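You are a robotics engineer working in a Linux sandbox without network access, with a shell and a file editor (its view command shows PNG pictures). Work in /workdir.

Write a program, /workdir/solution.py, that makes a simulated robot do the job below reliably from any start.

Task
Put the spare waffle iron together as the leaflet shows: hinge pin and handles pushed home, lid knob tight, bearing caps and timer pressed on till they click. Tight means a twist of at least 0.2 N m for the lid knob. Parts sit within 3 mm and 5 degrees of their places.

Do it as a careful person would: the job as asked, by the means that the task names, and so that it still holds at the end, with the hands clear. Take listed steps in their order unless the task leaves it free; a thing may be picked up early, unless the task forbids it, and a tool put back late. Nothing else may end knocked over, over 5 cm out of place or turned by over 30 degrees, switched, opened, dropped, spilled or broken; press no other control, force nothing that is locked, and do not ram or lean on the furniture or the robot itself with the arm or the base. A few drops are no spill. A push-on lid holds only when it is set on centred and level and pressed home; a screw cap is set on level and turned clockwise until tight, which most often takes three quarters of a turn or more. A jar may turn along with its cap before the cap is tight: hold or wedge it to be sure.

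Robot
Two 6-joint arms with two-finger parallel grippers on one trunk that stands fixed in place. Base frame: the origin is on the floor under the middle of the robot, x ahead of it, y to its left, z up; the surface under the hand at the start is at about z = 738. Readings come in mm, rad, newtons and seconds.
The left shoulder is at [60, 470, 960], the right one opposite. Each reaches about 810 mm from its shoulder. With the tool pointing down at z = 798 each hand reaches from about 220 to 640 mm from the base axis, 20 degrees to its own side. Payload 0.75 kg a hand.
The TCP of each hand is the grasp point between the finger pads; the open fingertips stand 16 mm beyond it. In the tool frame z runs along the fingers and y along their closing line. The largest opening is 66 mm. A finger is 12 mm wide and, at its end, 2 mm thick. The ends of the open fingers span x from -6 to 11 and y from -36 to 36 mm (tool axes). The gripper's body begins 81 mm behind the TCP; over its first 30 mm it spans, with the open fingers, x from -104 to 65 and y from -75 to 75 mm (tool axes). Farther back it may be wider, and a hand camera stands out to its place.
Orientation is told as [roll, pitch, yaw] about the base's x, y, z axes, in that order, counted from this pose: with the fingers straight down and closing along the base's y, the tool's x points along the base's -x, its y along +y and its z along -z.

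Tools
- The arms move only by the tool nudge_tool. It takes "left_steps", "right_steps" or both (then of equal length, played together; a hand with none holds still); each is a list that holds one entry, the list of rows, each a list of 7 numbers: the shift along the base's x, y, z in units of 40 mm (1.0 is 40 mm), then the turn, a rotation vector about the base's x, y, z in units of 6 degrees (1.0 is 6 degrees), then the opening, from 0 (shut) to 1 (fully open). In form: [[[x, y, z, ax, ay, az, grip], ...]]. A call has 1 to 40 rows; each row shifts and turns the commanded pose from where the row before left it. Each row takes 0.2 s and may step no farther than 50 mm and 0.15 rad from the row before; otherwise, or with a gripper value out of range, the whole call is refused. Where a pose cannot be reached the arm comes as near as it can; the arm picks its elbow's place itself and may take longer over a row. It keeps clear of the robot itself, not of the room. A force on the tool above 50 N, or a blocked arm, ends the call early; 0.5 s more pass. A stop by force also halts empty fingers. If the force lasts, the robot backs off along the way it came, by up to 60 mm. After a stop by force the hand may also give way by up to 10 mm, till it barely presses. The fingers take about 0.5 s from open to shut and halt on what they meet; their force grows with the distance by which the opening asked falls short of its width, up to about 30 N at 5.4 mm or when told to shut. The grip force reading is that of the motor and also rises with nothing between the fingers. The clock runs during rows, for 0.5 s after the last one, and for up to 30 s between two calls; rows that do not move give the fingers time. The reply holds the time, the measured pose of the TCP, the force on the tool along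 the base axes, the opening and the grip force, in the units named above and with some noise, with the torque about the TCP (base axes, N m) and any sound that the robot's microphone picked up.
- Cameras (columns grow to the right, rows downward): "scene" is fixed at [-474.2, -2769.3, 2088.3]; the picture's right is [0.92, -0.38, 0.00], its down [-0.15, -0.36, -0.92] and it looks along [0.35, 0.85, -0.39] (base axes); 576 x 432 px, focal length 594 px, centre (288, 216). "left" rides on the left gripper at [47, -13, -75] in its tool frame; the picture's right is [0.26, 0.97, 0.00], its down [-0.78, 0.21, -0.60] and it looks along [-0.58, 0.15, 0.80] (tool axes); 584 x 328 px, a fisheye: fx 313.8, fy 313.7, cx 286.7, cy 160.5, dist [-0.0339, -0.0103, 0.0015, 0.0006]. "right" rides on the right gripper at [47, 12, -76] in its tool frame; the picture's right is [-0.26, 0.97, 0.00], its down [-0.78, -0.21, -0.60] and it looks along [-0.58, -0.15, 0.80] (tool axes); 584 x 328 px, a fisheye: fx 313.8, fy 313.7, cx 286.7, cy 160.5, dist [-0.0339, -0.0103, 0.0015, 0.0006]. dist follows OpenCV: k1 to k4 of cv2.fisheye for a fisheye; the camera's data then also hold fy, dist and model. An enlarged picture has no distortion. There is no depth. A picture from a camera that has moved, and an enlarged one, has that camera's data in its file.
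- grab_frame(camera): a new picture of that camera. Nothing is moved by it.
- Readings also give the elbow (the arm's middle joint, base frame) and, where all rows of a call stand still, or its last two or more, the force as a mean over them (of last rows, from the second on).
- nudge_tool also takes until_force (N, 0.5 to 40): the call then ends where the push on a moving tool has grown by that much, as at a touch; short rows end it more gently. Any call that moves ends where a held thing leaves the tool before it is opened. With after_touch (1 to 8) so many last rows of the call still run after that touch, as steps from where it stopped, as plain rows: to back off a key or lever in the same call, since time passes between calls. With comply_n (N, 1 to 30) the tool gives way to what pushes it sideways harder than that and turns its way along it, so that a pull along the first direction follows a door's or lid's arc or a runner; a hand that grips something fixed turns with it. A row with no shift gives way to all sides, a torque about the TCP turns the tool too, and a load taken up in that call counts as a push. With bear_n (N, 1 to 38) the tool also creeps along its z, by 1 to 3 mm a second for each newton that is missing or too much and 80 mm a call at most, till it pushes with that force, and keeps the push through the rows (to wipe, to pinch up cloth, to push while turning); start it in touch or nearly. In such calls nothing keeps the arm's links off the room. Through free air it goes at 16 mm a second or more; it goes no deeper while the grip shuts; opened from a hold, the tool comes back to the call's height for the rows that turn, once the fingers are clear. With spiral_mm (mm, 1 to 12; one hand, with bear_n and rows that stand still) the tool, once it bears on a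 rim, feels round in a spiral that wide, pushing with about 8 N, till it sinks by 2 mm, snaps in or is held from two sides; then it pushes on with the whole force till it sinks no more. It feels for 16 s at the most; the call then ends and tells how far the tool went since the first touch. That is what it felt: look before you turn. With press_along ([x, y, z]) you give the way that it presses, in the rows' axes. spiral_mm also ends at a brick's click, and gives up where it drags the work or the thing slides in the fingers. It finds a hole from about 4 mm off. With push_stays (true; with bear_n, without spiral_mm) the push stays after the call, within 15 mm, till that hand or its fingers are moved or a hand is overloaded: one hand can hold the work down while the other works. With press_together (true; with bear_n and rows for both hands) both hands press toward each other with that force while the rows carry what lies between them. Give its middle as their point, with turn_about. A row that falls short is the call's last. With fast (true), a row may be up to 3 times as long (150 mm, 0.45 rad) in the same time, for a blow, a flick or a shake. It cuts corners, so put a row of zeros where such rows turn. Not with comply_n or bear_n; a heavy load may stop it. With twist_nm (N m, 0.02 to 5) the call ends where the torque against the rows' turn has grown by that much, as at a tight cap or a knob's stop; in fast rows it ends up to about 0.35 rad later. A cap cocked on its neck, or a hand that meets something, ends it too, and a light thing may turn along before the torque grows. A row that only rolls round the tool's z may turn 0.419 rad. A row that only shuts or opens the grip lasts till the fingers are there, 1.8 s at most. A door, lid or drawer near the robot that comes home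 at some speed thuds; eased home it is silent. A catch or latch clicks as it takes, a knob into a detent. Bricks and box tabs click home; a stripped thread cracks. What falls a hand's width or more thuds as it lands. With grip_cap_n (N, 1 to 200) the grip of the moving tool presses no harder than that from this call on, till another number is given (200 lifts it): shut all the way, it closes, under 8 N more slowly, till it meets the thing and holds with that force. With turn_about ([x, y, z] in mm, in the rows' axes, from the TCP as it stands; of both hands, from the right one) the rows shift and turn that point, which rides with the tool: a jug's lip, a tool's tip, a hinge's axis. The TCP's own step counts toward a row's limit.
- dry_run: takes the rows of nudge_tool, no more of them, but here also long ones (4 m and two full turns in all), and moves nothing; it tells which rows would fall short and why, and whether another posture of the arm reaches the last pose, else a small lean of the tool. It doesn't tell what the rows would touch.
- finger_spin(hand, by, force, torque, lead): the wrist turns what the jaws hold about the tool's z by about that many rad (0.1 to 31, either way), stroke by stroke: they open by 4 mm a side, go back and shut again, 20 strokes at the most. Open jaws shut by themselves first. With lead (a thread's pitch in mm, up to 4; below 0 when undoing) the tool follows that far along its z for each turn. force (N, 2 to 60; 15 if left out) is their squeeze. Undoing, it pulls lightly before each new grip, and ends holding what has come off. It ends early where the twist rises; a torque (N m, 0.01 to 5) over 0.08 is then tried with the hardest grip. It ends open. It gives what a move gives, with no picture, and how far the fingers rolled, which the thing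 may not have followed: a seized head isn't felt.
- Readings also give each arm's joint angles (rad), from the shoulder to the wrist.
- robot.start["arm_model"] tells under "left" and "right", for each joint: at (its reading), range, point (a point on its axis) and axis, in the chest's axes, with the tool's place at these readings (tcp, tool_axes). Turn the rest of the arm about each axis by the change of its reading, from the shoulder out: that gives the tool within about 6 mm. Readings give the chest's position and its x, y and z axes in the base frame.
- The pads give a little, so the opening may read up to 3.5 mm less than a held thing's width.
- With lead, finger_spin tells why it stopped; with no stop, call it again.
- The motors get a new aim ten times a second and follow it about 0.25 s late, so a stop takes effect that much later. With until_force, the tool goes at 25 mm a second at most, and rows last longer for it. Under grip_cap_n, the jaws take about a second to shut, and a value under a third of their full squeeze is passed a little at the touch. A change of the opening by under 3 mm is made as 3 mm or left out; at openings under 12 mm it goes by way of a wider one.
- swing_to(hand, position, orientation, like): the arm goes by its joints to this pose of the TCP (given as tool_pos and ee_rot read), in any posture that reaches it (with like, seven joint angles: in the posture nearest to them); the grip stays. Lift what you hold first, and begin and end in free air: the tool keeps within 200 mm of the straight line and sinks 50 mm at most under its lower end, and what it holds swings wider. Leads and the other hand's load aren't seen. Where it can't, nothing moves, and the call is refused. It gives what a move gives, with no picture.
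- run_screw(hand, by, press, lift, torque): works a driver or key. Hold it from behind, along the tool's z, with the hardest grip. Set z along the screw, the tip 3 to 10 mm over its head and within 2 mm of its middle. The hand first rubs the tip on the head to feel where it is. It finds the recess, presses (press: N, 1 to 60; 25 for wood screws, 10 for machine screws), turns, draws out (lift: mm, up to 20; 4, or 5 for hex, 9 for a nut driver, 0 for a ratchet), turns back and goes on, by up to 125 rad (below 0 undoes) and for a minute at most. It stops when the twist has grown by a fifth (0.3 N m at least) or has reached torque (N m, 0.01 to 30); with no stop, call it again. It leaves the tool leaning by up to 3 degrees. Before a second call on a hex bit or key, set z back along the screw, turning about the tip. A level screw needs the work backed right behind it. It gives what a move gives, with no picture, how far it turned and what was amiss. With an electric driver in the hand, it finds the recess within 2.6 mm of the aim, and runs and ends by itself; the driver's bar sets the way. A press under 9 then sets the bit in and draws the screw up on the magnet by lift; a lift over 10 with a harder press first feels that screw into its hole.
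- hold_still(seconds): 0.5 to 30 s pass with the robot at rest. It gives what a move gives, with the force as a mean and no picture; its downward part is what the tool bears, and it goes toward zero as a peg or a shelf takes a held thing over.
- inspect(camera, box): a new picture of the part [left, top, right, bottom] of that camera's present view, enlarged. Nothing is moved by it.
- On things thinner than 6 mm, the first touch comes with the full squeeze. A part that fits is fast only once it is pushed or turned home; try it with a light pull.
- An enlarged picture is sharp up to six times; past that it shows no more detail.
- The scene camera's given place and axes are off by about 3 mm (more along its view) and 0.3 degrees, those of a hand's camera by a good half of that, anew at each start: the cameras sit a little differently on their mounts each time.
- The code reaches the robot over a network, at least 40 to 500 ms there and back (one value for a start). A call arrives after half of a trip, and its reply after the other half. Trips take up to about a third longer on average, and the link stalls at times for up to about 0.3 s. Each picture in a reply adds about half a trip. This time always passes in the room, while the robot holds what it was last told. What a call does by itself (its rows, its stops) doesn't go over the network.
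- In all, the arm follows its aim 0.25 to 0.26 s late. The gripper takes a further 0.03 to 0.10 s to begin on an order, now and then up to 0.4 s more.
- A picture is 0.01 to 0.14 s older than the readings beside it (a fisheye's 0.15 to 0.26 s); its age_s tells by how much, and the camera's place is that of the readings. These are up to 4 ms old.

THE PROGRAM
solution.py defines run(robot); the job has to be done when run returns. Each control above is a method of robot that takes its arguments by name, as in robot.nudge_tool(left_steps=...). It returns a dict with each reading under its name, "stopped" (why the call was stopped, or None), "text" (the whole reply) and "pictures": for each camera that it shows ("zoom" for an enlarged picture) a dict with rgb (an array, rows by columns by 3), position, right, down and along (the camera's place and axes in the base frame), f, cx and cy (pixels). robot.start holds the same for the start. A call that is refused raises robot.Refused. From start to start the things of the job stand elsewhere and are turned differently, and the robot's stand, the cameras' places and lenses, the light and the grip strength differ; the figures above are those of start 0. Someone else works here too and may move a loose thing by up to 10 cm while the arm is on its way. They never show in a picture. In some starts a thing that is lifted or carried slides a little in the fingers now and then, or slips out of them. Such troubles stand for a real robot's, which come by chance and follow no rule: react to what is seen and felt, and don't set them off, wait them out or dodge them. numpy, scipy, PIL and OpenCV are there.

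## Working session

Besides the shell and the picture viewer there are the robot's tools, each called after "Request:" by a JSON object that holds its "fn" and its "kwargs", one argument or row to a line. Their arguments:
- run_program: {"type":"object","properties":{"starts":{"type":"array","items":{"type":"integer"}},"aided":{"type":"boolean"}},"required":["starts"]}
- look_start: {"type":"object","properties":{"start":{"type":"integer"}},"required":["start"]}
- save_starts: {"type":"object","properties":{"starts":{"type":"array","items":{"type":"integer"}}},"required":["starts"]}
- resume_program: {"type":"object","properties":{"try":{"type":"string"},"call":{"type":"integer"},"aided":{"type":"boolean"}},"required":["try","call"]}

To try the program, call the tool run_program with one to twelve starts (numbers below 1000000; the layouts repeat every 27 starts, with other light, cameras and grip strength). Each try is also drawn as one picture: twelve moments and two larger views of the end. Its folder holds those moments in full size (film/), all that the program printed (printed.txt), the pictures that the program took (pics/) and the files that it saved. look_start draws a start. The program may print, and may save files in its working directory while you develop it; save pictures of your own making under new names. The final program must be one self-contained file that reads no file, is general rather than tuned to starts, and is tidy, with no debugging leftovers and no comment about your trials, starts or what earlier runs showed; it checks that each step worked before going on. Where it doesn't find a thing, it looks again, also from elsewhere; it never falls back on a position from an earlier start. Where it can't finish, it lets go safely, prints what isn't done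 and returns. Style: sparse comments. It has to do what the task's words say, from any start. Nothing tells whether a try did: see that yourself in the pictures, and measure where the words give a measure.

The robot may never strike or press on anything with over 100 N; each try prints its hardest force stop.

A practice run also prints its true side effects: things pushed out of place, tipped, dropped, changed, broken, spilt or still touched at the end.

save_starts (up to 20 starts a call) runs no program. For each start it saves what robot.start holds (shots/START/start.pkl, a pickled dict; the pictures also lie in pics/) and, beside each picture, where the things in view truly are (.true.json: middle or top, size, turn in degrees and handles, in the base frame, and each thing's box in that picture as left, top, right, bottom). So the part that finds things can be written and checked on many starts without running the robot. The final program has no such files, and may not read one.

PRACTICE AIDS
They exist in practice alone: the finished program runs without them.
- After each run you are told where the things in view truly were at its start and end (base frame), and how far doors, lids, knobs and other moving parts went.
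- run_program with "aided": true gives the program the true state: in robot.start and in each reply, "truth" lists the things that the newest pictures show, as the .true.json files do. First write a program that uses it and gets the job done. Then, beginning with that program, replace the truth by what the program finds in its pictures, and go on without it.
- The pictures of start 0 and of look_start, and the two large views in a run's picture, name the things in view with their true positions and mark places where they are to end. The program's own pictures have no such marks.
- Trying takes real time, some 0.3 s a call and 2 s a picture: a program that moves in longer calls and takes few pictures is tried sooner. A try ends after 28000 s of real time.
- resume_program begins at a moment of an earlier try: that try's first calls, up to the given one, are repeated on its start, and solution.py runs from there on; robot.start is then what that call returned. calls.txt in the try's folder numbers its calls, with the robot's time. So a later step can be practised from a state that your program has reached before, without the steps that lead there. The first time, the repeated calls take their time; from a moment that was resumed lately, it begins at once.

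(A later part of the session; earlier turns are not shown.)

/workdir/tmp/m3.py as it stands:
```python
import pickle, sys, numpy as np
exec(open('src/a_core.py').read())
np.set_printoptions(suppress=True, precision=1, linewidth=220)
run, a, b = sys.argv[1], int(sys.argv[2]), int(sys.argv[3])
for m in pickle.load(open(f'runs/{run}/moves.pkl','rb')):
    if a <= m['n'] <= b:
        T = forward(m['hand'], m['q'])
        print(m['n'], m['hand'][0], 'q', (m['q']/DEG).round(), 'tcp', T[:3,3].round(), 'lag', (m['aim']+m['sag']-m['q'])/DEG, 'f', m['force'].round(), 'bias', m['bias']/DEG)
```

```bash
cd /workdir; cat > tmp/jd.py <<'E'
import sys,re,glob,numpy as np
def load(d):
    rows=[]
    for l in open(d+'/out.txt'):
        m=re.match(r'JUDGE (.{14}) \[(.*)\] yaw (\S+) height (\S+)(?: tilt (\S+))?',l)
        if m: rows.append([m[1].strip(),np.array(m[2].split(),float),float(m[3]),int(m[5] or 0)])
    rows=rows[:14]
    if len(rows)<14: return None
    X=[0,-150,150,41,-150,150,221,0,0,62,-116,0,58,221]
    a=(rows[2][1][1]+rows[5][1][1]-rows[1][1][1]-rows[4][1][1])/600
    o=sum(rows[k][1] for k in (1,2,4,5))/5*(1,1,0)
    for r,x in zip(rows,X): r[1]=r[1]-o-(0,a*x,0)
    return rows
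print(' '*12,'pan        housing    lowH       eared      bossed     lid        pin        knob       timer      upH')
for d in sorted(sum([glob.glob('runs/%s_*'%r) for r in sys.argv[1:]],[])):
    rows=load(d)
    if rows: print('%-12s'%d[5:], ' '.join('%4.1f %4.1f '%tuple(rows[k][1][:2]) for k in (0,3,6,7,8,9,10,11,12,13)), max([(max(abs(r[2]),r[3]),r[0]) for r in rows]))
E
python tmp/jd.py 046 049; grep -E "REPORT" runs/049_start29/out.txt | grep -E " (lid|housing) vs" | cut -c1-130 | tail -8
```

```text
             pan        housing    lowH       eared      bossed     lid        pin        knob       timer      upH
046_start11  -0.2  1.0  -0.8  1.2  -0.6  0.8  -1.2  0.8   0.2  1.4  -0.9  0.4  -0.4 -0.0   1.6  1.8  -1.1 -0.3  -1.6  0.6  (1.0, 'hinge pin')
046_start13  -0.3 -1.0  -1.1  0.2  -0.7 -0.4  -1.2  0.1   0.1  1.4  -0.6 -0.3  -0.3  1.1   1.0 -0.0  -0.8  0.0  -0.8 -1.4  (1.0, 'hinge pin')
046_start14   0.1 -1.0  -0.5  0.1  -0.8  0.4  -1.1 -0.2  -1.6  1.3  -1.6 -0.4  -0.5 -0.5   0.5  1.0  -0.9 -0.1  -1.8  0.2  (1.0, 'hinge pin')
046_start15   1.1  1.1  -0.8  0.8  -0.3  0.4  -1.9  0.9  -1.3  1.3  -1.1 -0.7  -1.2 -0.2   0.7  1.1  -1.4 -0.1  -1.2 -1.6  (0.0, 'timer')
046_start16   1.2 -0.5  -1.8  0.3  -1.2 -0.2  -1.9  1.3  -731.4 255.0  359.3  6.1  477.7 189.5  240.7 86.4  432.6 86.1  -1.2 -0.2  (120.0, 'timer')
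046_start17   0.8  0.0  -2.2  0.4  -2.1  0.7  -2.2  0.9  -1.9  2.5  -1.6 -0.9  -1.8 -0.1   1.5  1.4  -1.9 -0.0  -2.0 -1.3  (0.0, 'timer')
046_start18  -0.0 -0.0  -1.7  0.5  -0.8 -0.4  -2.0 -0.3  -1.1  1.6  -1.8 -0.6  -1.6  1.5  -1.6  1.2  -2.0 -1.3  -2.5 -2.6  (1.0, 'timer')
046_start19  -1.0  1.3  -1.0 -0.4  -1.0  0.9  -2.0  0.3  -1.4  1.7  -1.5  0.3  -1.3 -1.0   1.4  0.8  -0.7  0.4  -1.0  0.9  (0.0, 'timer')
046_start3   -0.1  1.2  -0.9 -0.2  -0.5 -0.5  -1.1  1.1  -1.5  1.6  -0.4  0.2  -1.2 -1.4  -0.4  2.0  -0.6 -0.1  -0.5 -0.5  (1.0, 'eared grid')
046_start4   -1.0  2.1  -0.7  0.7   0.1 -0.9  -1.8  0.0  -0.5  2.3  -1.1  0.5  -0.2  1.2   2.4  2.4  -0.4  1.1  -1.1  1.0  (0.0, 'timer')
046_start5   -1.0  0.7   0.1 -0.8   0.2 -1.0   0.0  0.7   0.0 -0.3  -0.4 -1.0  -0.6  0.3  -0.3  0.6  -0.7 -0.2  -0.8 -1.1  (1.0, 'bearing cap')
046_start8   -1.0  0.7   1.2 -0.3   1.6 -1.0   1.1 -1.1   0.9 -2.9   0.9 -2.9   0.7 -1.1  -1.7 -1.1  411.3 -12.6   1.6 -1.0  (170.0, 'timer')
049_start16  -0.1  0.9  -1.0 -0.0  -0.8  0.4  -2.0 -0.2  -2.0 -1.2  -1.4 -0.9  -1.5 -0.3  -2.0 -1.2  -0.7 -1.1  -1.7 -1.7  (1.0, 'timer')
049_start20   1.3 -0.8  -0.5  0.7  -0.9  1.7  -0.7 -1.1  -0.7 -1.1  -0.8  0.6  -0.9 -1.4  -0.7 -1.1  -1.0 -0.1  -0.9  1.7  (1.0, 'hinge pin')
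049_start21  -1.1 -0.4  -0.9  0.5  -0.5 -0.9  -2.2  0.4  -2.2  0.4  -1.1 -0.9  -0.6  1.7  -2.2  0.4  -1.4 -0.5  -1.2 -3.0  (2, 'hinge pin')
049_start23  -1.0  1.4  -1.0  0.3   0.0 -2.3  -2.0  0.4  -1.0 -0.6  -1.5 -0.8  -1.0  0.8  -1.0 -0.6  -0.8 -0.8  -1.0 -2.3  (1.0, 'timer')
049_start24  -0.9  0.6  -0.8  0.2  -0.2 -0.0  -1.0 -0.4  -1.9  0.7  -1.2  0.4  -0.6 -0.7  -2.0 -0.3  -1.5 -0.2  -1.2  0.1  (55, 'hinge pin')
049_start25   0.0 -0.2   0.2  0.2   0.1  1.3   0.0 -0.2  -1.0 -0.3  -0.2  0.4  -0.2 -0.6  -1.0 -0.3   0.6 -0.0   0.2  0.3  (1, 'hinge pin')
049_start26  -0.1  0.5  -1.1  0.4  -1.8 -0.9  -2.1  0.4  -2.1  0.4  -1.5  0.4  -1.6  0.7  -2.1  0.4  -1.8  0.2  -1.8 -0.9  (1.0, 'timer')
049_start28  -0.9 -0.0  -0.6  0.6  -0.6  0.6  -0.8  1.0  -0.9 -0.0  -1.0  0.4  -0.9  0.2  -0.9 -0.0  -1.4 -0.1  -1.6  0.7  (1.0, 'hinge pin')
049_start29   0.0 -1.4  -1.0 -0.8  -0.9 -2.2  -2.0 -0.4  -3.0 -0.4  -1.5 -1.5  -1.8 -0.1  -3.0 -0.4  -1.7 -1.5  -1.9 -5.2  (1.0, 'timer')
049_start33   0.0  1.3   0.1  0.4   0.3  0.3   0.1 -0.7  -0.8 -1.7  -0.3 -1.6  -0.4 -0.4  -0.8 -1.7  -0.6 -0.8  -0.5 -2.8  (1.0, 'hinge pin')
049_start34  -1.2  1.0  -1.2  0.0  -1.2  0.0  -1.2 -1.0  -0.2 -1.0  -0.7 -1.0  -1.2  0.0  -0.2 -1.0  -0.9 -1.0  -1.2 -1.0  (1, 'timer')
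049_start8   -1.1  0.5  -0.9  0.2  -0.3  1.6  -1.0 -0.5   0.0 -0.4  -1.3  0.1  -0.2 -2.0   0.0 -0.4  -0.6  0.8  -1.3  2.5  (1.0, 'lid')
   REPORT c485 housing vs seat (0.3 0.2 0.4 | -0.0 -0.0 0.1) truth [361.0, -175.0, 874.0] z[850.0, 899.0] yaw -91.0 tilt 0
   REPORT c495 housing vs seat (0.6 0.6 0.3 | -0.0 -0.0 0.1) truth [362.0, -175.0, 874.0] z[850.0, 899.0] yaw -91.0 tilt 0
   REPORT c854 lid vs seat (0.4 0.1 10.2 | 0.1 0.1 0.0) truth [361.0, -196.0, 913.0] z[889.0, 937.0] yaw -91.0 tilt 0
   REPORT c862 lid vs seat (-0.1 0.3 0.2 | -0.2 -0.0 -0.1) truth [362.0, -195.0, 903.0] z[878.0, 928.0] yaw -91.0 tilt 1
   REPORT c868 lid vs seat (-1.0 0.6 -0.2 | 0.3 0.2 0.5) truth [362.0, -195.0, 902.0] z[879.0, 925.0] yaw -91.0 tilt 0
   REPORT c868 lid vs seat (-0.6 0.2 -0.2 | 0.3 0.2 0.3) truth [362.0, -195.0, 902.0] z[879.0, 925.0] yaw -91.0 tilt 0
   REPORT c1167 lid vs seat (-0.6 -0.6 -0.2 | -0.2 0.2 -0.3) truth [360.0, -194.0, 902.0] z[879.0, 926.0] yaw -92.0 tilt 0
```

```bash
cd /workdir; cat src/j_hands.py
```

```text
# ---------------------------------------------------------------- taking hold and putting down

PAD, TIP = vec(3, 0, 9), vec(3.4, 0, 16)


class Grip:
    """A pose of the tool in a part's axes; slant: the part turns so far as the fingers shut."""

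    def __init__(self, point, closing, approach, width, cost, play=8.0, slant=0.0, sway=1.0):
        R = np.array([np.cross(closing, approach), closing, approach]).T
        self.shut = pose(point - R @ PAD, R)
        self.T = pose(point - rz(slant) @ R @ PAD, rz(slant) @ R)
        self.width, self.cost, self.slant, self.sway = width, cost, slant, sway
        self.opening, self.gap = min(66.0, width + 2 * play), 0.0 if play else 3.0


def grips_at(point, closing, width, cost=0.0, lean=50, **how):
    closing = unit(closing)
    return [Grip(vec(*point), k * closing, rot(closing * a) @ (-EX if closing[2] else -EZ), width, cost, **how)
            for a in np.arange(-lean, min(lean + 1, 180), 10) * DEG for k in BOTH]


def pokes_at(point, way):
    """Poses in which the shut fingers meet an upright face with the corner of their tips."""
    found = []
    for lean in (20, 30, 40, 50):
        for k in BOTH:
            closing, approach = k * np.cross(way, EZ), np.sin(lean * DEG) * way - np.cos(lean * DEG) * EZ
            R = np.array([np.cross(closing, approach), closing, approach]).T
            corner = TIP + 5 * np.sign(R[:, 0] @ way) * EX
            found.append(Grip(point + R @ (PAD - corner), closing, approach, 0, abs(lean - 40) / 40, play=0))
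    return found


def presses_on(point, closing, opening, lean=20):
    """Poses in which the tips of the parted fingers stand on a level face."""
    return [Grip(vec(*point) + g.T[:3, :3] @ (PAD - TIP), g.T[:3, 1], g.T[:3, 2], opening, 2 * (1 + g.T[2, 2]), play=0)
            for g in grips_at(point, closing, opening, lean=lean)]


def around(step):
    return [vec(np.cos(a), np.sin(a), 0) for a in np.arange(0, 360, step) * DEG]


def every_grip(kind):
    if kind is PAN:
        return [g for k in BOTH for g in grips_at((0, k * 88.5, 20), EY, 3, sway=3)] + [
            g for k in BOTH for y in (0, 25, -25) for g in grips_at((k * 99, y, 11.5), EX, 2, 0.3 + abs(y) / 80, sway=3)]
    if kind is HOUSING:
        return [g for u in around(15) if u[0] > 0.6 and abs(u[1]) > 0.3
                for g in grips_at(92.2 * u + 15 * EZ, u, 5.5, 0.5 * abs(u[1]), 20, sway=4)]
    if kind is EARED:
        return [g for k in BOTH for g in grips_at((0, 106 * k, 15), EX, 28, lean=30, sway=2)] + [
            g for u in around(10) if abs(u[0]) > 0.3
            for g in grips_at(84 * u + 26 * EZ, u, 6, 1.6 - abs(u[1]), 40, play=6, sway=2)]
    if kind is BOSSED:
        return [g for u in around(15)[:12] for g in grips_at((0, 0, 26), u, 22, play=10)]
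    if kind is LID:
        return grips_at((48, 0, 43), EY, 22.6, lean=30)
    if kind is BLOCK:
        return grips_at((0, 0, 27), EY, 38, lean=180) + grips_at((0, 0, 23), EX, 24, 0.25, 180)
    if kind is CAP:
        return grips_at((0, 0, 22), EY, 49, lean=180, play=7) + grips_at((0, 0, 33), EX, 31, 0.8, 180)
    if kind is PIN:
        return grips_at((0, -32, 11), EX, 20, lean=180)
    if kind is KNOB:
        return [g for u in around(30)[:6] for g in grips_at((0, 0, 14), u, 30, lean=180)]
    if kind is TIMER:
        return grips_at((0, 0, 13), EY, 36, lean=180) + grips_at((0, 0, 13), EX, 48, 0.3, 180, play=7)
    return grips_at((10, 0, 11), EY, 24, lean=180)


def spin_grips():
    """Grips on the knob that put its axis on that of the wrist."""
    return [Grip(12.5 * EZ + 2.6 * np.cross(u, -EZ), u, -EZ, 30, 0) for u in around(30)]


def table_grips(kind):
    """Grips to shift a part by: a block clings less to pads on its sides, and a far long part can be met askew."""
    if kind is BLOCK:
        return grips_at((0, 0, 27), EY, 38, 1.2, 180) + grips_at((0, 0, 23), EX, 24, lean=180)
    point, closing, width = ((0, 0, 11), EY, 24) if kind is HANDLE else ((0, -30, 11), EX, 20)
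    return every_grip(kind) + [
        g for slant in (-35, -20, 20, 35) if kind in (HANDLE, PIN)
        for g in grips_at(point, closing, width, 0.5 + abs(slant) / 40, play=21, slant=slant * DEG, sway=4)]


def turning_grips(kind):
    """Grips that also get at a part on its side or on its head."""
    more = {HANDLE: grips_at((10, 0, 10), EZ, 20, lean=180),
            TIMER: grips_at((0, 0, 8), EY, 36, 0.2, 180) + grips_at((0, 0, 8), EX, 48, 0.4, 180, play=7),
            KNOB: [g for u in around(30)[:6] for g in grips_at((0, 0, 9.5), u, 30, 0.2, 180)]}
    return every_grip(kind) + more.get(kind, [])


class Hands(Finder):
    def stance(self, arm, T, weight=0.0):
        """How awkward a pose of the tool is; infinite if it is out of reach."""
        q = arm.joints(T) if T[2, 2] < -0.1 else None
        if q is None:
            return np.inf
        return (0.7 * np.arccos(max(-1.0, min(1.0, -T[2, 2]))) + 0.2 * abs(q[3]) + 0.08 * abs(q[5])
                + 1.5 * max(0, 0.95 - q[2]) + 2 * max(0, 0.55 - q[4])
                + 0.6 * max(0, arm.effort(q, weight) - STRAIN))

    def worst_stance(self, arm, poses, weight=0.0):
        """The worst stance on a way; infinite also if the wrist would have to turn past its stop."""
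        worst = max(self.stance(arm, T, weight) for T in poses)
        if worst < np.inf and np.any(np.abs(np.diff([arm.joints(T)[5] for T in poses])) > 2.5):
            return np.inf
        return worst

    def choose(self, arms, part, grips, places, way=45 * EZ):
        """The handiest (cost, arm, grip, place) to bring a part to one of the (cost, pose) places, or None."""
        rooms, best = {}, (np.inf,)

        def free(arm, grip, at, *without):
            if (arm, without) not in rooms:
                rooms[arm, without] = Room(self, arm, False, without)
            return (arm.joints(at @ pose(-55 * EZ)) is not None
                    and rooms[arm, without].clearance(arm.joints(at), grip.opening) > 1.0)

        picks = [(g.cost + self.stance(arm, part.pose() @ g.T, part.kind.weight), arm, g) for arm in arms for g in grips]
        for first, arm, grip in sorted(picks, key=lambda p: p[0]):
            if first >= best[0] or not free(arm, grip, part.pose() @ grip.T):
                continue
            ends = []
            for extra, place in places:
                if first + extra < best[0]:
                    T = place @ grip.shut
                    cost = first + extra + max(self.stance(arm, B, part.kind.weight) for B in (T, shifted(T, way)))
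                    if cost < np.inf and arm.effort(arm.joints(T), part.kind.weight) < STRENGTH:
                        ends.append((cost, place))
            for cost, place in sorted(ends, key=lambda e: e[0])[:6]:
                if cost < best[0] and free(arm, grip, place @ grip.shut, part):
                    best = cost, arm, grip, place
        return best if len(best) > 1 else None

    def handiest(self, arms, part, grips, poses=()):
        """The best (arm, grip) for a part that is to pass through the given poses."""
        rooms = {arm: Room(self, arm, partner=False) for arm in arms}
        rated = [(g.cost + self.worst_stance(arm, [T @ g.T for T in (part.pose(), *poses)]), arm, g)
                 for arm in arms for g in grips]
        for cost, arm, grip in sorted(rated, key=lambda r: r[0]):
            T = part.pose() @ grip.T
            if cost < np.inf and arm.joints(T @ pose(-55 * EZ)) is not None:
                if rooms[arm].clearance(arm.joints(T @ pose(-grip.gap * EZ)), grip.opening) > 0.5:
                    return arm, grip
        raise Trouble(f"no hand gets at the {part.kind.name}")

    def make_way(self, arm, T):
        """Brings the tool to T, with the other arm out of the way if need be."""
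        try:
            if Room(self, arm).from_partner(arm.joints(T)) < 18:
                raise Trouble("the other hand is there")
            self.travel(arm, T)
        except Trouble:
            if arm.held and not arm.has_hold():
                raise
            self.rest(self.other(arm))
            self.travel(arm, T)

    def sight(self, arm, part):
        """Measures a part that lies before the hand, and what is around it; returns how far it has moved."""
        view, was = self.picture(arm), part.pose()
        if part.fitted:
            self.unsettle()
            self.measure_work(view)
        else:
            loosen = lambda much: part.loosen(lying(part.local, 2.5 * much, 2.5 * much))
            loosen(1)
            if not self.search(view, [part], loosen):
                raise self.lose(part)
            self.measure_all(view, part)
        return gap(was, part.pose())[0]

    def reach_for(self, arm, part, grip):
        at = lambda back: part.pose() @ grip.T @ pose(-back * EZ)
        self.make_way(arm, at(55))
        if self.sight(arm, part) > 18:
            raise Trouble(f"the {part.kind.name} has moved")
        arm.grip = grip.opening / 66
        self.glide(arm, at(30), 6)
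        self.settle(arm, lambda: at(26), 1.5, 3)
        self.glide(arm, at(5), 6)
        arm.touching = part
        self.advance(arm, lambda: at(0), at(0)[:3, 2], 4.0, near=1.0)

    def grasp(self, arm, part, grip):
        self.set_grip(arm, 0)
        arm.hold, arm.slipped = grip, False
        if not arm.has_hold() or arm.width > grip.width + 4:
            self.draw_back(arm, grip.opening)
            raise Trouble(f"the fingers missed the {part.kind.name}")
        off = inv(part.pose() @ grip.T @ pose(PAD)) @ arm.pose() @ pose(PAD)
        off = pose(off[:3, 3] * (1, 0, 1), ry(rotvec(off[:3, :3])[1]))
        part.put(arm, pose(PAD) @ inv(grip.shut @ pose(PAD) @ off), np.zeros((6, 6)))
        arm.held = part
        self.doubt_hold(arm, grip.sway)

    def doubt_hold(self, arm, much):
        part = arm.held
        part.loosen(seen_from(inv(part.local) @ pose(PAD), spread(0.8, 0.25, 0.8, 0.8, 1.5, 0.6) * much ** 2))

    def laid_like(self, part, local):
        """Where a part lies on the table, given that it rests on the same face as at local."""
        lies = inv(self.table.pose()) @ part.pose()
        return pose((*lies[:2, 3], local[2, 3]), rz(yaw_of(lies @ inv(local))) @ local[:3, :3])

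    def overhang(self, P):
        """How far points lie beyond where the table is known to be."""
        P = apply(inv(self.axes), P)[:, :2]
        return np.maximum(self.low - P, P - self.high).max()

    def slide_nearer(self, arm, ease):
        """Slides the held part over the table to where the shoulder lifts it with ease."""
        T, things, weight = arm.pose(), Room(self, arm).things, arm.held.kind.weight
        load = apply(T, self.load_of(arm))
        P, over = np.vstack([load, apply(T, hand_points(arm.width))]), max(20, self.overhang(load))
        apart, inward = min(12, nearest(things, P, 20).min() - 1), unit((shoulder(arm.hand) - T[:3, 3]) * (1, 1, 0))
        found = [(max(arm.effort(arm.q, weight), ease), 0 * EZ)]
        for angle in np.arange(-60, 61, 15) * DEG:
            for far in range(10, 200, 10):
                shift = far * rz(angle) @ inward
                q = arm.joints(shifted(T, shift), min(0.15, far / 300))
                if q is None or nearest(things, P + shift, 20).min() < apart or self.overhang(load + shift) > over:
                    break
                found.append((max(arm.effort(q, weight), ease) + far / 500, shift))
        shift = min(found, key=lambda f: f[0])[1]
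        if any(shift):
            self.glide(arm, shifted(T, shift), 5)
        if arm.effort(arm.q, weight) > STRENGTH + 0.05 * self.tries:
            local, name = self.laid_like(arm.held, arm.held.rested), arm.held.kind.name
            self.let_go(arm, self.table, local, lying(local, 3, 3))
            raise Trouble(f"the {name} is too far out to be lifted")

    def lift(self, arm, height=30):
        part, ease = arm.held, EASE - 0.4 * min(self.tries, 3)
        if part.pose()[2, 3] < self.table.pose()[2, 3] + 8 and arm.effort(arm.q, part.kind.weight) > ease:
            self.slide_nearer(arm, ease)
        if gap(self.table.pose() @ part.rested, part.pose())[0] < 130:
            part.rested = self.laid_like(part, part.rested)
        arm.borne, arm.borne_at, arm.touching = part.kind.weight, apply(part.local, part.kind.centre), None
        self.glide(arm, self.raised(arm, arm.pose(), height), 6)

    def measure_held(self, view, arm):
        if not arm.has_hold():
            raise Trouble(f"the {arm.held.kind.name} slipped out")
        return self.search(view, [arm.held], lambda much: self.doubt_hold(arm, much))

    def take(self, arm, part, grip):
        self.reach_for(arm, part, grip)
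        if part.parent is self.table:
            part.rested = part.local
        self.grasp(arm, part, grip)
        self.lift(arm)
        self.doubt_hold(arm, grip.sway)
        self.measure_held(self.picture(arm), arm)

    def advance(self, arm, goal, way, most, firm=0.0, near=0.5, step=4.0):
        """Moves along way till goal() is near and holds against firm newtons, or pushing with most is in vain.

        Returns how far off the goal still is.
        """
        off = lambda: goal()[:3, 3] - arm.pose()[:3, 3]
        force, was, trim, clicks, soft = 0.0, 0.0, np.zeros(3), self.clicks, arm.softness(way)
        for _ in range(45):
            before = off() @ way
            if before < near and (was >= firm or before < -4):
                break
            lead = np.clip(before + 0.3, 0.5, 2.0 if force > 1.5 else step)
            path = self.line(arm, arm.pose(), shifted(goal(), (lead - before) * way + trim), 2.0)
            if path is None:
                break
            path += [path[-1]] * int(abs(force - was) / 3)
            push = np.outer(np.linspace(was, force, len(path) + 1)[1:], way)
            if not self.send({arm: arm.rows(path, push) + arm.still(1)}):
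                was = 0.0
                break
            was, gain = force, before - off() @ way
            self.advanced(arm, goal, way, force)
            aside = off() - (off() @ way) * way
            trim = 0.85 * trim + 0.6 * unit(aside) * max(0, np.linalg.norm(aside) - 0.4)
            trim *= min(1, 2.5 / (np.linalg.norm(trim) + 1e-9))
            stalled = gain < 0.35 * lead
            if self.clicks > clicks or stalled and force >= most:
                break
            if stalled or off() @ way < near:
                force = min(most, force + min(2.0, 2.5 / soft) + 0.35 * force)
            else:
                force = max(0, force - max(0, gain - lead) / soft)
        arm.pushing, arm.eased = was * way, arm.joints(shifted(goal(), -(off() @ way) * way), 0.0)
        return off() @ way

    def advanced(self, arm, goal, way, force):
        pass

    def relax(self, *arms):
        """Stops pushing, and stays where the tool is."""
        count = 1 + int(max(np.linalg.norm(arm.pushing) for arm in arms) / 4)
        fading, plans = np.linspace(1, 0, count + 1)[1:], {}
        for arm in arms:
            arm.side[1:3] = 0
            arm.last = arm.q if arm.eased is None else (arm.q + arm.eased) / 2
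            plans[arm] = arm.rows([arm.last] * count, np.outer(fading, arm.pushing)) + arm.still(1)
            arm.pushing = np.zeros(3)
        self.send(plans)

    def let_go(self, arm, base, local, cov):
        part = arm.held
        arm.borne = 0.0
        self.relax(arm)
        part.put(base, local, cov)
        arm.held = None
        self.draw_back(arm, arm.hold.opening)

    def draw_back(self, arm, opening):
        self.set_grip(arm, opening)
        self.glide(arm, arm.pose() @ pose(-30 * EZ), 5)
        arm.touching, arm.grip = None, 1.0
        self.glide(arm, arm.pose() @ pose(-25 * EZ), 8)

    def set_down(self, arm, local):
        """Puts the held part on the table and measures where it lies."""
        part = arm.held
        at = lambda up: shifted(self.table.pose() @ local, up * EZ) @ inv(part.local)
        self.make_way(arm, at(30))
        self.doubt_hold(arm, 1.5)
        self.measure_held(self.picture(arm), arm)
        self.glide(arm, at(8), 6)
        arm.touching = self.table
        self.advance(arm, lambda: at(0), -EZ, 6.0, 2.0)
        local, held = self.laid_like(part, local), part.local
        self.let_go(arm, self.table, local, lying(local, 2.0, 2.0))
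        try:
            self.sight(arm, part)
        except Trouble:
            self.shed(arm, part, held)
            raise

    def shed(self, arm, part, held):
        """Strips off a part that has come along on a finger, by setting it down again and moving on past it."""
        view, opened = self.picture(arm), (arm.width - arm.hold.width) / 2 * EY
        fit = max((Fit(view, part.shape, inv(arm.eye.local) @ shifted(held, k * opened), spread(2, 2, 2, 3, 3, 3))
                   .best(self.belief.dice) for k in BOTH), key=Fit.worth)
        if fit.worth() > 0.55:
            T = shifted(arm.pose(), (part.pose() - arm.eye.pose() @ fit.C)[:3, 3])
            self.glide(arm, shifted(T, 6 * EZ), 6)
            arm.touching = self.table
            self.advance(arm, lambda: shifted(T, -14 * EZ), -EZ, 6.0)
            self.relax(arm)
            self.draw_back(arm, 66)
```

```bash
cd /workdir; for d in runs/046_* runs/049_*; do r=$(awk '/attempt done=14/{f=1} f' $d/out.txt | grep -E "REPORT c[0-9]+ lid vs" | sed -E 's/.*REPORT c([0-9]+) lid vs seat \(\S+ (\S+) \S+ \| \S+ \S+ (\S+)\).*/\2,\3/' | tr '\n' ' '); echo "$(basename $d) $r"; done
```

```text
046_start11 -2.0,-0.9 -1.7,-0.6 -1.7,-0.8 -0.7,-0.1 
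046_start13 -1.4,-0.7 -0.5,0.1 
046_start14 -1.2,-0.4 -0.4,0.1 
046_start15 -0.6,-0.1 
046_start16 
046_start17 -0.6,-0.6 -0.7,-0.1 
046_start18 -1.0,-0.1 
046_start19 0.9,0.7 0.3,0.1 
046_start3 -1.5,-0.6 -0.4,0.2 
046_start4 -0.6,-0.5 0.4,0.3 
046_start5 -1.1,-0.5 -0.4,0.2 
046_start8 
049_start16 -0.9,-0.2 
049_start20 -0.1,0.2 
049_start21 -0.8,-0.2 
049_start23 1.2,0.7 -0.3,0.0 
049_start24 0.4,0.1 
049_start25 -1.1,-0.5 -0.4,0.1 
049_start26 0.4,0.2 
049_start28 1.5,1.0 -0.5,0.2 
049_start29 -0.6,-0.3 
049_start33 -1.0,-0.1 
049_start34 -0.4,-0.1 
049_start8 0.2,0.3 
```

```bash
cd /workdir; awk '/attempt done=13/{f=1} f' runs/049_start26/out.txt | grep -E "REPORT|^####|TROUBLE|LOST|== take|held|!!" | cut -c1-170 | head -50; echo; python tmp/m3.py 049_start33 1152 1160
```

```text
#### attempt done=13 handle c1277 t2553 cpu320
== take handle right c1277 r 626 tilt 20 slant 0
   held w23.0 (2.9 -0.1 -0.2 | 0.1 -2.0 0.2)
TROUBLE c1635 Trouble('the handle does not go in') | <lambda> do_step fit_handle install
== take handle right c1653 r 620 tilt 20 slant 0
   held w23.0 (0.5 -0.0 -2.3 | 0.2 1.1 -0.2)
TROUBLE c2029 Trouble('the handle does not go in') | <lambda> do_step fit_handle install
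LOST c2047 handle
== take handle right c2057 r 604 tilt 10 slant 0
   held w23.0 (-1.6 0.0 -1.1 | 0.6 0.7 -0.0)
   REPORT c2089 handle vs seat (38.7 -0.4 0.4 | -0.2 -0.3 -0.2) truth [382.0, -379.0, 900.0] z[890.0, 911.0] yaw -94.0 tilt 1
   REPORT c2096 handle vs seat (17.8 -0.6 0.2 | -0.2 0.0 -0.4) truth [383.0, -358.0, 900.0] z[890.0, 910.0] yaw -94.0 tilt 0
   REPORT c2106 handle vs seat (0.7 -0.5 0.4 | 0.0 -0.2 -0.6) truth [387.0, -341.0, 900.0] z[890.0, 911.0] yaw -93.0 tilt 1
   REPORT c2112 handle vs seat (0.2 -0.5 0.0 | 0.1 -0.7 -0.9) truth [386.0, -341.0, 900.0] z[890.0, 910.0] yaw -94.0 tilt 0
#### attempt done=14 frame c2112 t3751 cpu387
   REPORT c2115 lid vs seat (-1.9 0.4 -1.8 | 0.4 -0.3 0.2) truth [395.0, -183.0, 901.0] z[878.0, 924.0] yaw -93.0 tilt 0
#### attempt done=14 frame c2115 t3762 cpu388
   REPORT c2117 handle vs seat (-0.4 0.7 -0.7 | 0.4 -0.6 -0.2) truth [386.0, -342.0, 868.0] z[858.0, 878.0] yaw -93.0 tilt 0
#### attempt done=14 frame c2117 t3766 cpu389
   REPORT c2119 hinge pin vs seat (0.3 -0.9 -2.2 | -1.6 -6.1 1.1) truth [391.0, -5.0, 888.0] z[877.0, 900.0] yaw -93.0 tilt 8
   REPORT c2121 hinge pin vs seat (-0.4 -0.5 -2.2 | -2.0 -4.4 1.5) truth [391.0, -5.0, 888.0] z[877.0, 900.0] yaw -93.0 tilt 8
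   REPORT c2136 hinge pin vs seat (-0.3 -0.9 -0.9 | -2.3 -0.2 0.6) truth [391.0, -5.0, 888.0] z[877.0, 899.0] yaw -93.0 tilt 1
#### attempt done=14 frame c2136 t3808 cpu393
   REPORT c2138 handle vs seat (-0.2 -0.5 -0.3 | -0.0 -0.1 -0.5) truth [386.0, -342.0, 900.0] z[890.0, 910.0] yaw -94.0 tilt 0

1152 l q [54. 38. 62. 12. 68. 49.] tcp [361. -18. 921.] lag [ 0.3  0.7  0.4  0.4 -0.7 -0.3] f [-7. 13. -1.] bias [-0.1 -0.  -0.4 -0.2  0.3 -0. ]
1154 l q [59. 53. 32. -2. 93. 56.] tcp [361. -28. 921.] lag [ 0.2  0.2  1.4 -0.  -0.4  0.1] f [-10.  19.  -1.] bias [-0.1 -0.  -0.4 -0.2  0.3 -0. ]
1155 l q [60. 52. 33. -2. 92. 55.] tcp [360. -27. 922.] lag [ 0.1 -1.1  2.   0.  -0.5 -0. ] f [ 13. -22.   6.] bias [-0.1 -0.  -0.4 -0.2  0.3 -0. ]
1156 l q [60. 52. 34. -2. 92. 55.] tcp [359. -27. 922.] lag [ 0.  -1.   1.9 -0.1 -0.5  0.1] f [  8. -13.   2.] bias [-0.1 -0.  -0.4 -0.2  0.3 -0. ]
1157 l q [59. 52. 32. -2. 93. 55.] tcp [361. -29. 928.] lag [ 0.1 -0.2  1.9  0.1 -0.7  0.1] f [-11.  20.  -4.] bias [-0.1 -0.  -0.4 -0.2  0.3 -0. ]
1158 l q [59. 52. 32. -2. 93. 55.] tcp [361. -29. 928.] lag [ 0.1 -0.2  1.9  0.1 -0.7  0.1] f [-11.  19.  -4.] bias [-0.1 -0.  -0.4 -0.2  0.3 -0. ]
1159 l q [ 59.  57.  17.  -1. 103.  55.] tcp [362. -31. 957.] lag [ 0.  -0.4  2.6 -0.1 -1.1  0.4] f [-6. 10. -1.] bias [-0.1 -0.  -0.4 -0.2  0.3 -0. ]
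1160 r q [ 59. -12. 105.  -0.  75.  44.] tcp [ 234. -180. 1053.] lag [ 0.3  0.6 -0.3  0.1 -0.1  0.3] f [-4. -7. -3.] bias [ 0.3 -0.2 -0.1 -0.2  0.2  0.1]
```

```bash
cd /workdir; awk '/attempt done=13/{f=1} f' runs/049_start26/out.txt | grep -E "^    v.* (lid  |handle)|adv" | cut -c1-140 | sed -n 8,50p; ls runs/049_start26/v1[23]*.jpg | sed 's/.*v//;s/.jpg//' | tr '\n' ' '; ls runs/049_start26/v20*.jpg | sed 's/.*v//;s/.jpg//' | tr '\n' ' '
```

```text
    v1294 l handle        ok  m0.64 n179 s 1.4 d(-0.3 0.8 0.0 | -0.1 0.1 0.2) err [  3.02 -19.81   1.46] 179.3
    v1294 l handle        ok  m0.84 n182 s 0.4 d(0.3 0.0 0.0 | -0.2 0.0 -0.0) err [  4.9  -10.39   0.71] -1.3
    v1294 l lid           ok  m0.87 n101 s 8.7 d(-0.7 0.3 -0.0 | 0.0 -0.0 0.2) err [  7.74 -11.38   1.16] -0.6
    v1297 r handle        ok  m0.59 n161 s 0.4 d(0.1 -0.0 0.2 | 0.1 -0.1 -0.0) err [  3.92 -19.07   0.33] 179.4
    v1297 r lid           ok  m0.80 n206 s 4.5 d(0.3 0.2 0.1 | -0.0 -0.1 -0.1) err [  7.77 -11.52   1.16] -0.6
    v1298 l handle        ok  m0.75 n160 s 0.4 d(0.0 0.1 -0.1 | -0.2 0.1 0.1) err [  3.91 -19.16   0.27] 179.4
    v1298 l handle        ok  m0.82 n216 s 0.4 d(0.1 0.1 -0.2 | -0.1 0.1 0.2) err [  4.85 -10.44   0.6 ] -1.3
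    v1298 l lid           ok  m0.85 n113 s 0.4 d(-0.0 -0.1 -0.1 | 0.0 -0.1 0.0) err [  7.8  -11.34   1.08] -0.6
      adv c1300 r F0.0 left 13.3 off (-0.6 -13.3 0.1 | -0.1 -0.0 -0.7) w23.0 f[ 8. -6. -4.] dq[ 1.3 -0.6  0.4  0.6  0.2  0.3]
      adv c1301 r F1.2 left 13.1 off (-0.8 -13.0 0.0 | -0.1 0.0 -0.6) w23.0 f[ 3. -6. -2.] dq[ 1.6 -0.1  0.2  0.8  0.3  0.1]
      adv c1302 r F2.0 left 12.8 off (-1.6 -12.7 0.1 | -0.1 0.3 -0.5) w23.0 f[-6. -5. -1.] dq[ 1.6  0.5 -0.1  0.9  0.1 -0.1]
    v1305 r handle        ok  m0.83 n144 s19.9 d(-5.2 -0.3 1.2 | -0.3 -1.4 0.0) err [  2.82 -15.03   1.77] 179.0
    v1305 r lid           ok  m0.81 n197 s 4.0 d(0.2 -0.1 0.4 | -0.0 -0.1 -0.0) err [  7.7  -12.39   1.23] -0.6
    v1306 l handle        ok  m0.73 n161 s15.0 d(-2.4 0.7 -1.9 | -0.5 0.6 -0.2) err [  3.38 -13.     0.07] 178.8
    v1306 l handle        ok  m0.82 n216 s 0.6 d(0.4 0.3 -0.0 | -0.1 0.1 0.2) err [ 4.25 -9.91  0.62] -1.3
    v1306 l lid           ok  m0.87 n110 s12.9 d(-1.2 0.2 -0.2 | 0.0 0.0 0.3) err [  7.84 -11.17   1.  ] -0.4
      adv c1309 r F0.0 left 8.1 off (-0.5 -8.1 0.5 | -0.1 0.1 -0.6) w23.0 f[ 8. -5. -2.] dq[ 1.3 -0.6  0.5  0.6 -0.3  0.4]
      adv c1310 r F1.2 left 8.0 off (-0.4 -8.0 0.4 | -0.2 -0.0 -0.5) w23.0 f[ 4. -6.  0.] dq[ 1.6  0.   0.4  0.9 -0.1  0.1]
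      adv c1311 r F2.0 left 7.8 off (-0.4 -7.8 0.2 | -0.2 -0.1 -0.4) w23.0 f[ 3. -6.  3.] dq[1.6 0.6 0.3 0.9 0.2 0.1]
      adv c1316 r F0.0 left 8.2 off (-0.8 -8.1 0.4 | -0.0 0.1 -0.5) w23.0 f[-2. -4.  3.] dq[ 1.3  0.5  0.3  0.6 -0.3  0.3]
      adv c1317 r F1.2 left 8.0 off (-0.8 -8.0 0.5 | -0.1 0.1 -0.5) w23.0 f[-4. -4.  3.] dq[ 1.6  0.6  0.2  0.9 -0.2  0.1]
      adv c1318 r F2.0 left 8.0 off (-0.8 -7.9 0.3 | -0.0 0.1 -0.5) w23.0 f[-5. -6.  3.] dq[ 1.7  0.6  0.1  0.8 -0.2  0.1]
      adv c1323 r F0.0 left 8.2 off (-0.2 -8.2 0.5 | -0.2 0.0 -0.4) w23.0 f[-0. -5.  3.] dq[ 1.2  0.5  0.5  0.8 -0.2  0.5]
      adv c1324 r F1.3 left 8.1 off (-0.4 -8.1 0.5 | -0.2 0.1 -0.6) w23.0 f[-1. -7.  3.] dq[ 1.6  0.5  0.5  0.9 -0.2 -0.1]
      adv c1325 r F2.0 left 7.9 off (-0.4 -7.9 0.4 | -0.2 -0.0 -0.4) w23.0 f[ 0. -5.  4.] dq[ 1.6  0.5  0.5  1.  -0.   0. ]
      adv c1330 r F0.0 left 7.9 off (-0.3 -7.9 0.2 | -0.0 -0.1 -0.3) w23.0 f[-6. -4.  2.] dq[ 1.3  0.5 -0.2  0.6 -0.2  0.8]
      adv c1331 r F1.2 left 8.0 off (0.5 -8.1 0.2 | -0.2 -0.4 -0.4) w23.0 f[-4. -6.  3.] dq[ 1.6  0.6 -0.2  0.8  0.2  0.8]
      adv c1332 r F2.0 left 7.9 off (-0.1 -7.9 -0.2 | -0.2 0.1 -0.6) w23.0 f[-2. -4.  0.] dq[ 1.6  0.4  0.   1.   0.4 -0.1]
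    v1335 r handle        ok  m0.84 n146 s 0.6 d(0.4 -0.3 0.7 | -0.1 0.0 0.3) err [  3.68 -13.36   1.53] 178.6
    v1335 r lid           ok  m0.74 n198 s 2.6 d(0.9 1.5 0.3 | 0.1 -0.0 0.1) err [  9.19 -12.01   1.06] -1.2
    v1336 l handle        ok  m0.71 n165 s 7.3 d(-0.8 0.2 -1.2 | -0.1 0.4 -0.5) err [  3.81 -12.57   0.65] 178.3
    v1336 l handle        ok  m0.81 n224 s 1.8 d(0.5 -0.5 -0.2 | 0.0 0.1 0.0) err [  4.52 -10.49   0.58] -1.3
    v1336 l lid           ok  m0.88 n113 s 6.5 d(-1.0 -0.1 -0.3 | 0.0 -0.0 0.2) err [  9.23 -11.21   0.82] -1.1
      adv c1339 r F0.0 left 7.8 off (-0.2 -7.8 -0.3 | -0.3 0.0 -0.5) w23.0 f[ 3. -5. -1.] dq[ 1.1  0.   0.2  0.8 -0.   0.4]
      adv c1340 r F1.2 left 7.6 off (-0.3 -7.6 -0.3 | -0.2 -0.0 -0.5) w23.0 f[ 2. -7. -1.] dq[1.6 0.2 0.  0.8 0.3 0.2]
      adv c1341 r F2.0 left 7.2 off (-0.5 -7.1 -0.3 | -0.2 0.3 -0.4) w23.0 f[-7. -4. -2.] dq[ 1.5  0.3 -0.   1.1  0.1 -0.2]
      adv c1346 r F0.0 left 7.8 off (-0.8 -7.8 0.5 | -0.0 0.2 -0.5) w23.0 f[ 4. -5. -3.] dq[ 1.3 -0.3  0.1  0.6 -0.4  0.5]
      adv c1347 r F1.2 left 7.7 off (-0.6 -7.7 0.4 | -0.0 0.1 -0.5) w23.0 f[-6. -4.  1.] dq[ 1.6  0.4  0.1  0.8 -0.3  0.3]
      adv c1348 r F2.0 left 7.7 off (-0.6 -7.7 0.4 | -0.0 0.1 -0.5) w23.0 f[-2. -6.  2.] dq[ 1.7  0.5  0.   0.9 -0.2  0.1]
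      adv c1353 r F0.0 left 7.6 off (0.2 -7.7 0.3 | -0.1 -0.2 -0.5) w23.0 f[ 2. -6.  3.] dq[ 1.3  0.5  0.4  0.6 -0.1  0.6]
      adv c1354 r F1.2 left 7.7 off (-0.3 -7.7 -0.1 | -0.0 0.2 -0.8) w23.0 f[-2. -5.  2.] dq[1.7 0.4 0.5 0.7 0.  0.2]
      adv c1355 r F2.0 left 7.5 off (-0.6 -7.5 -0.1 | -0.0 0.1 -0.5) w23.0 f[ 1. -7.  2.] dq[1.7 0.5 0.4 0.8 0.2 0.1]
      adv c1360 r F0.0 left 7.6 off (-0.4 -7.5 0.3 | -0.2 0.2 -0.4) w23.0 f[ 8. -6. -2.] dq[ 1.2 -0.4  0.5  0.8 -0.4  0.3]
1200 1202 1209 1214 1215 1218 1219 1227 1228 1250 1251 1256 1257 1260 1279 1290 1293 1294 1297 1298 1305 1306 1335 1336 1365 1366 1395 1396 2020 2021 2032 2045 2047 2049 2050 2052 2054 2055 2059 2069 2072 2073 2077 2078 2088 2089 2095 2096 
```

```bash
cd /workdir; grep -E "^      end|== take handle|try v[0-9]+ handle .*GOOD" runs/049_start26/out.txt | cut -c1-170 | head -40; grep -n "sense" src/[a-z]_*.py; sed -n '/def read_end/,/^    def [a-z]/p' src/*.py | head -5
```

```text
      try v39 handle        r0.93 GOOD m0.82 n262 s 5.3 tint 0.89 sh[1. 1. 1. 1.] f[0.75 0.88 0.8  0.82] at [ 553. -491.]  true handle 14 mm -1 deg
      try v39 handle        r0.73 GOOD m0.68 n260 s 4.8 tint 0.90 sh[1. 1. 1. 1.] f[0.77 0.88 0.41 0.67] at [ 553. -490.]  true handle 13 mm 179 deg
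      try v41 handle        r0.81 GOOD m0.71 n257 s 2.7 tint 0.85 sh[1. 1. 1. 1.] f[0.86 0.88 0.44 0.79] at [ 689. -507.]  true handle 11 mm 179 deg
      end v41 k-1 px 13 shown 0.25 sense 0.24
      end v70 k1 px 51 shown 0.61 sense 0.18
      end v142 k1 px 51 shown 0.65 sense 0.44
      end v145 k-1 px 50 shown 0.50 sense 0.28
== take handle right c676 r 499 tilt 0 slant 0
== take handle right c1277 r 626 tilt 20 slant 0
== take handle right c1653 r 620 tilt 20 slant 0
      try v2050 handle        r0.94 GOOD m0.81 n250 s 1.2 tint 0.83 sh[1. 1. 1. 1.] f[0.68 0.89 0.8  0.82] at [ 661. -492.]  true handle 16 mm -0 deg
      try v2050 handle        r0.82 GOOD m0.74 n239 s 0.5 tint 0.84 sh[1. 1. 1. 1.] f[0.83 0.89 0.47 0.7 ] at [ 660. -492.]  true handle 16 mm 180 deg
      end v2055 k1 px 51 shown 0.79 sense 0.53
== take handle right c2057 r 604 tilt 10 slant 0
src/h_world.py:16:        self.kind, self.fitted, self.trust, self.sense, self.rested = kind, False, 1, 0.0, local
src/i_survey.py:122:        part.trust, part.sense = 1, 0.0
src/i_survey.py:194:                part.sense += k * (shown - 0.52) * min(pixels / 15, 2.0)
src/i_survey.py:196:        if part.sense < 0:
src/i_survey.py:197:            part.sense = -part.sense
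src/i_survey.py:308:                    if part.sense < 0.25 and mine(part.pose()) and not part.fitted:
src/m_job.py:211:    def stroke(self, arm, seat, sense):
src/m_job.py:214:        self.roll(arm, arm.q, arm.q[5], -sense * ROLL)
src/m_job.py:221:        if self.roll(arm, q, q[5], sense * ROLL, **({"twist_nm": 0.25} if sense > 0 else {})):
src/m_job.py:232:    def turn_knob(self, seat, senses):
src/m_job.py:238:        for sense in senses:
src/m_job.py:239:            tight = self.stroke(arm, seat, sense)
```

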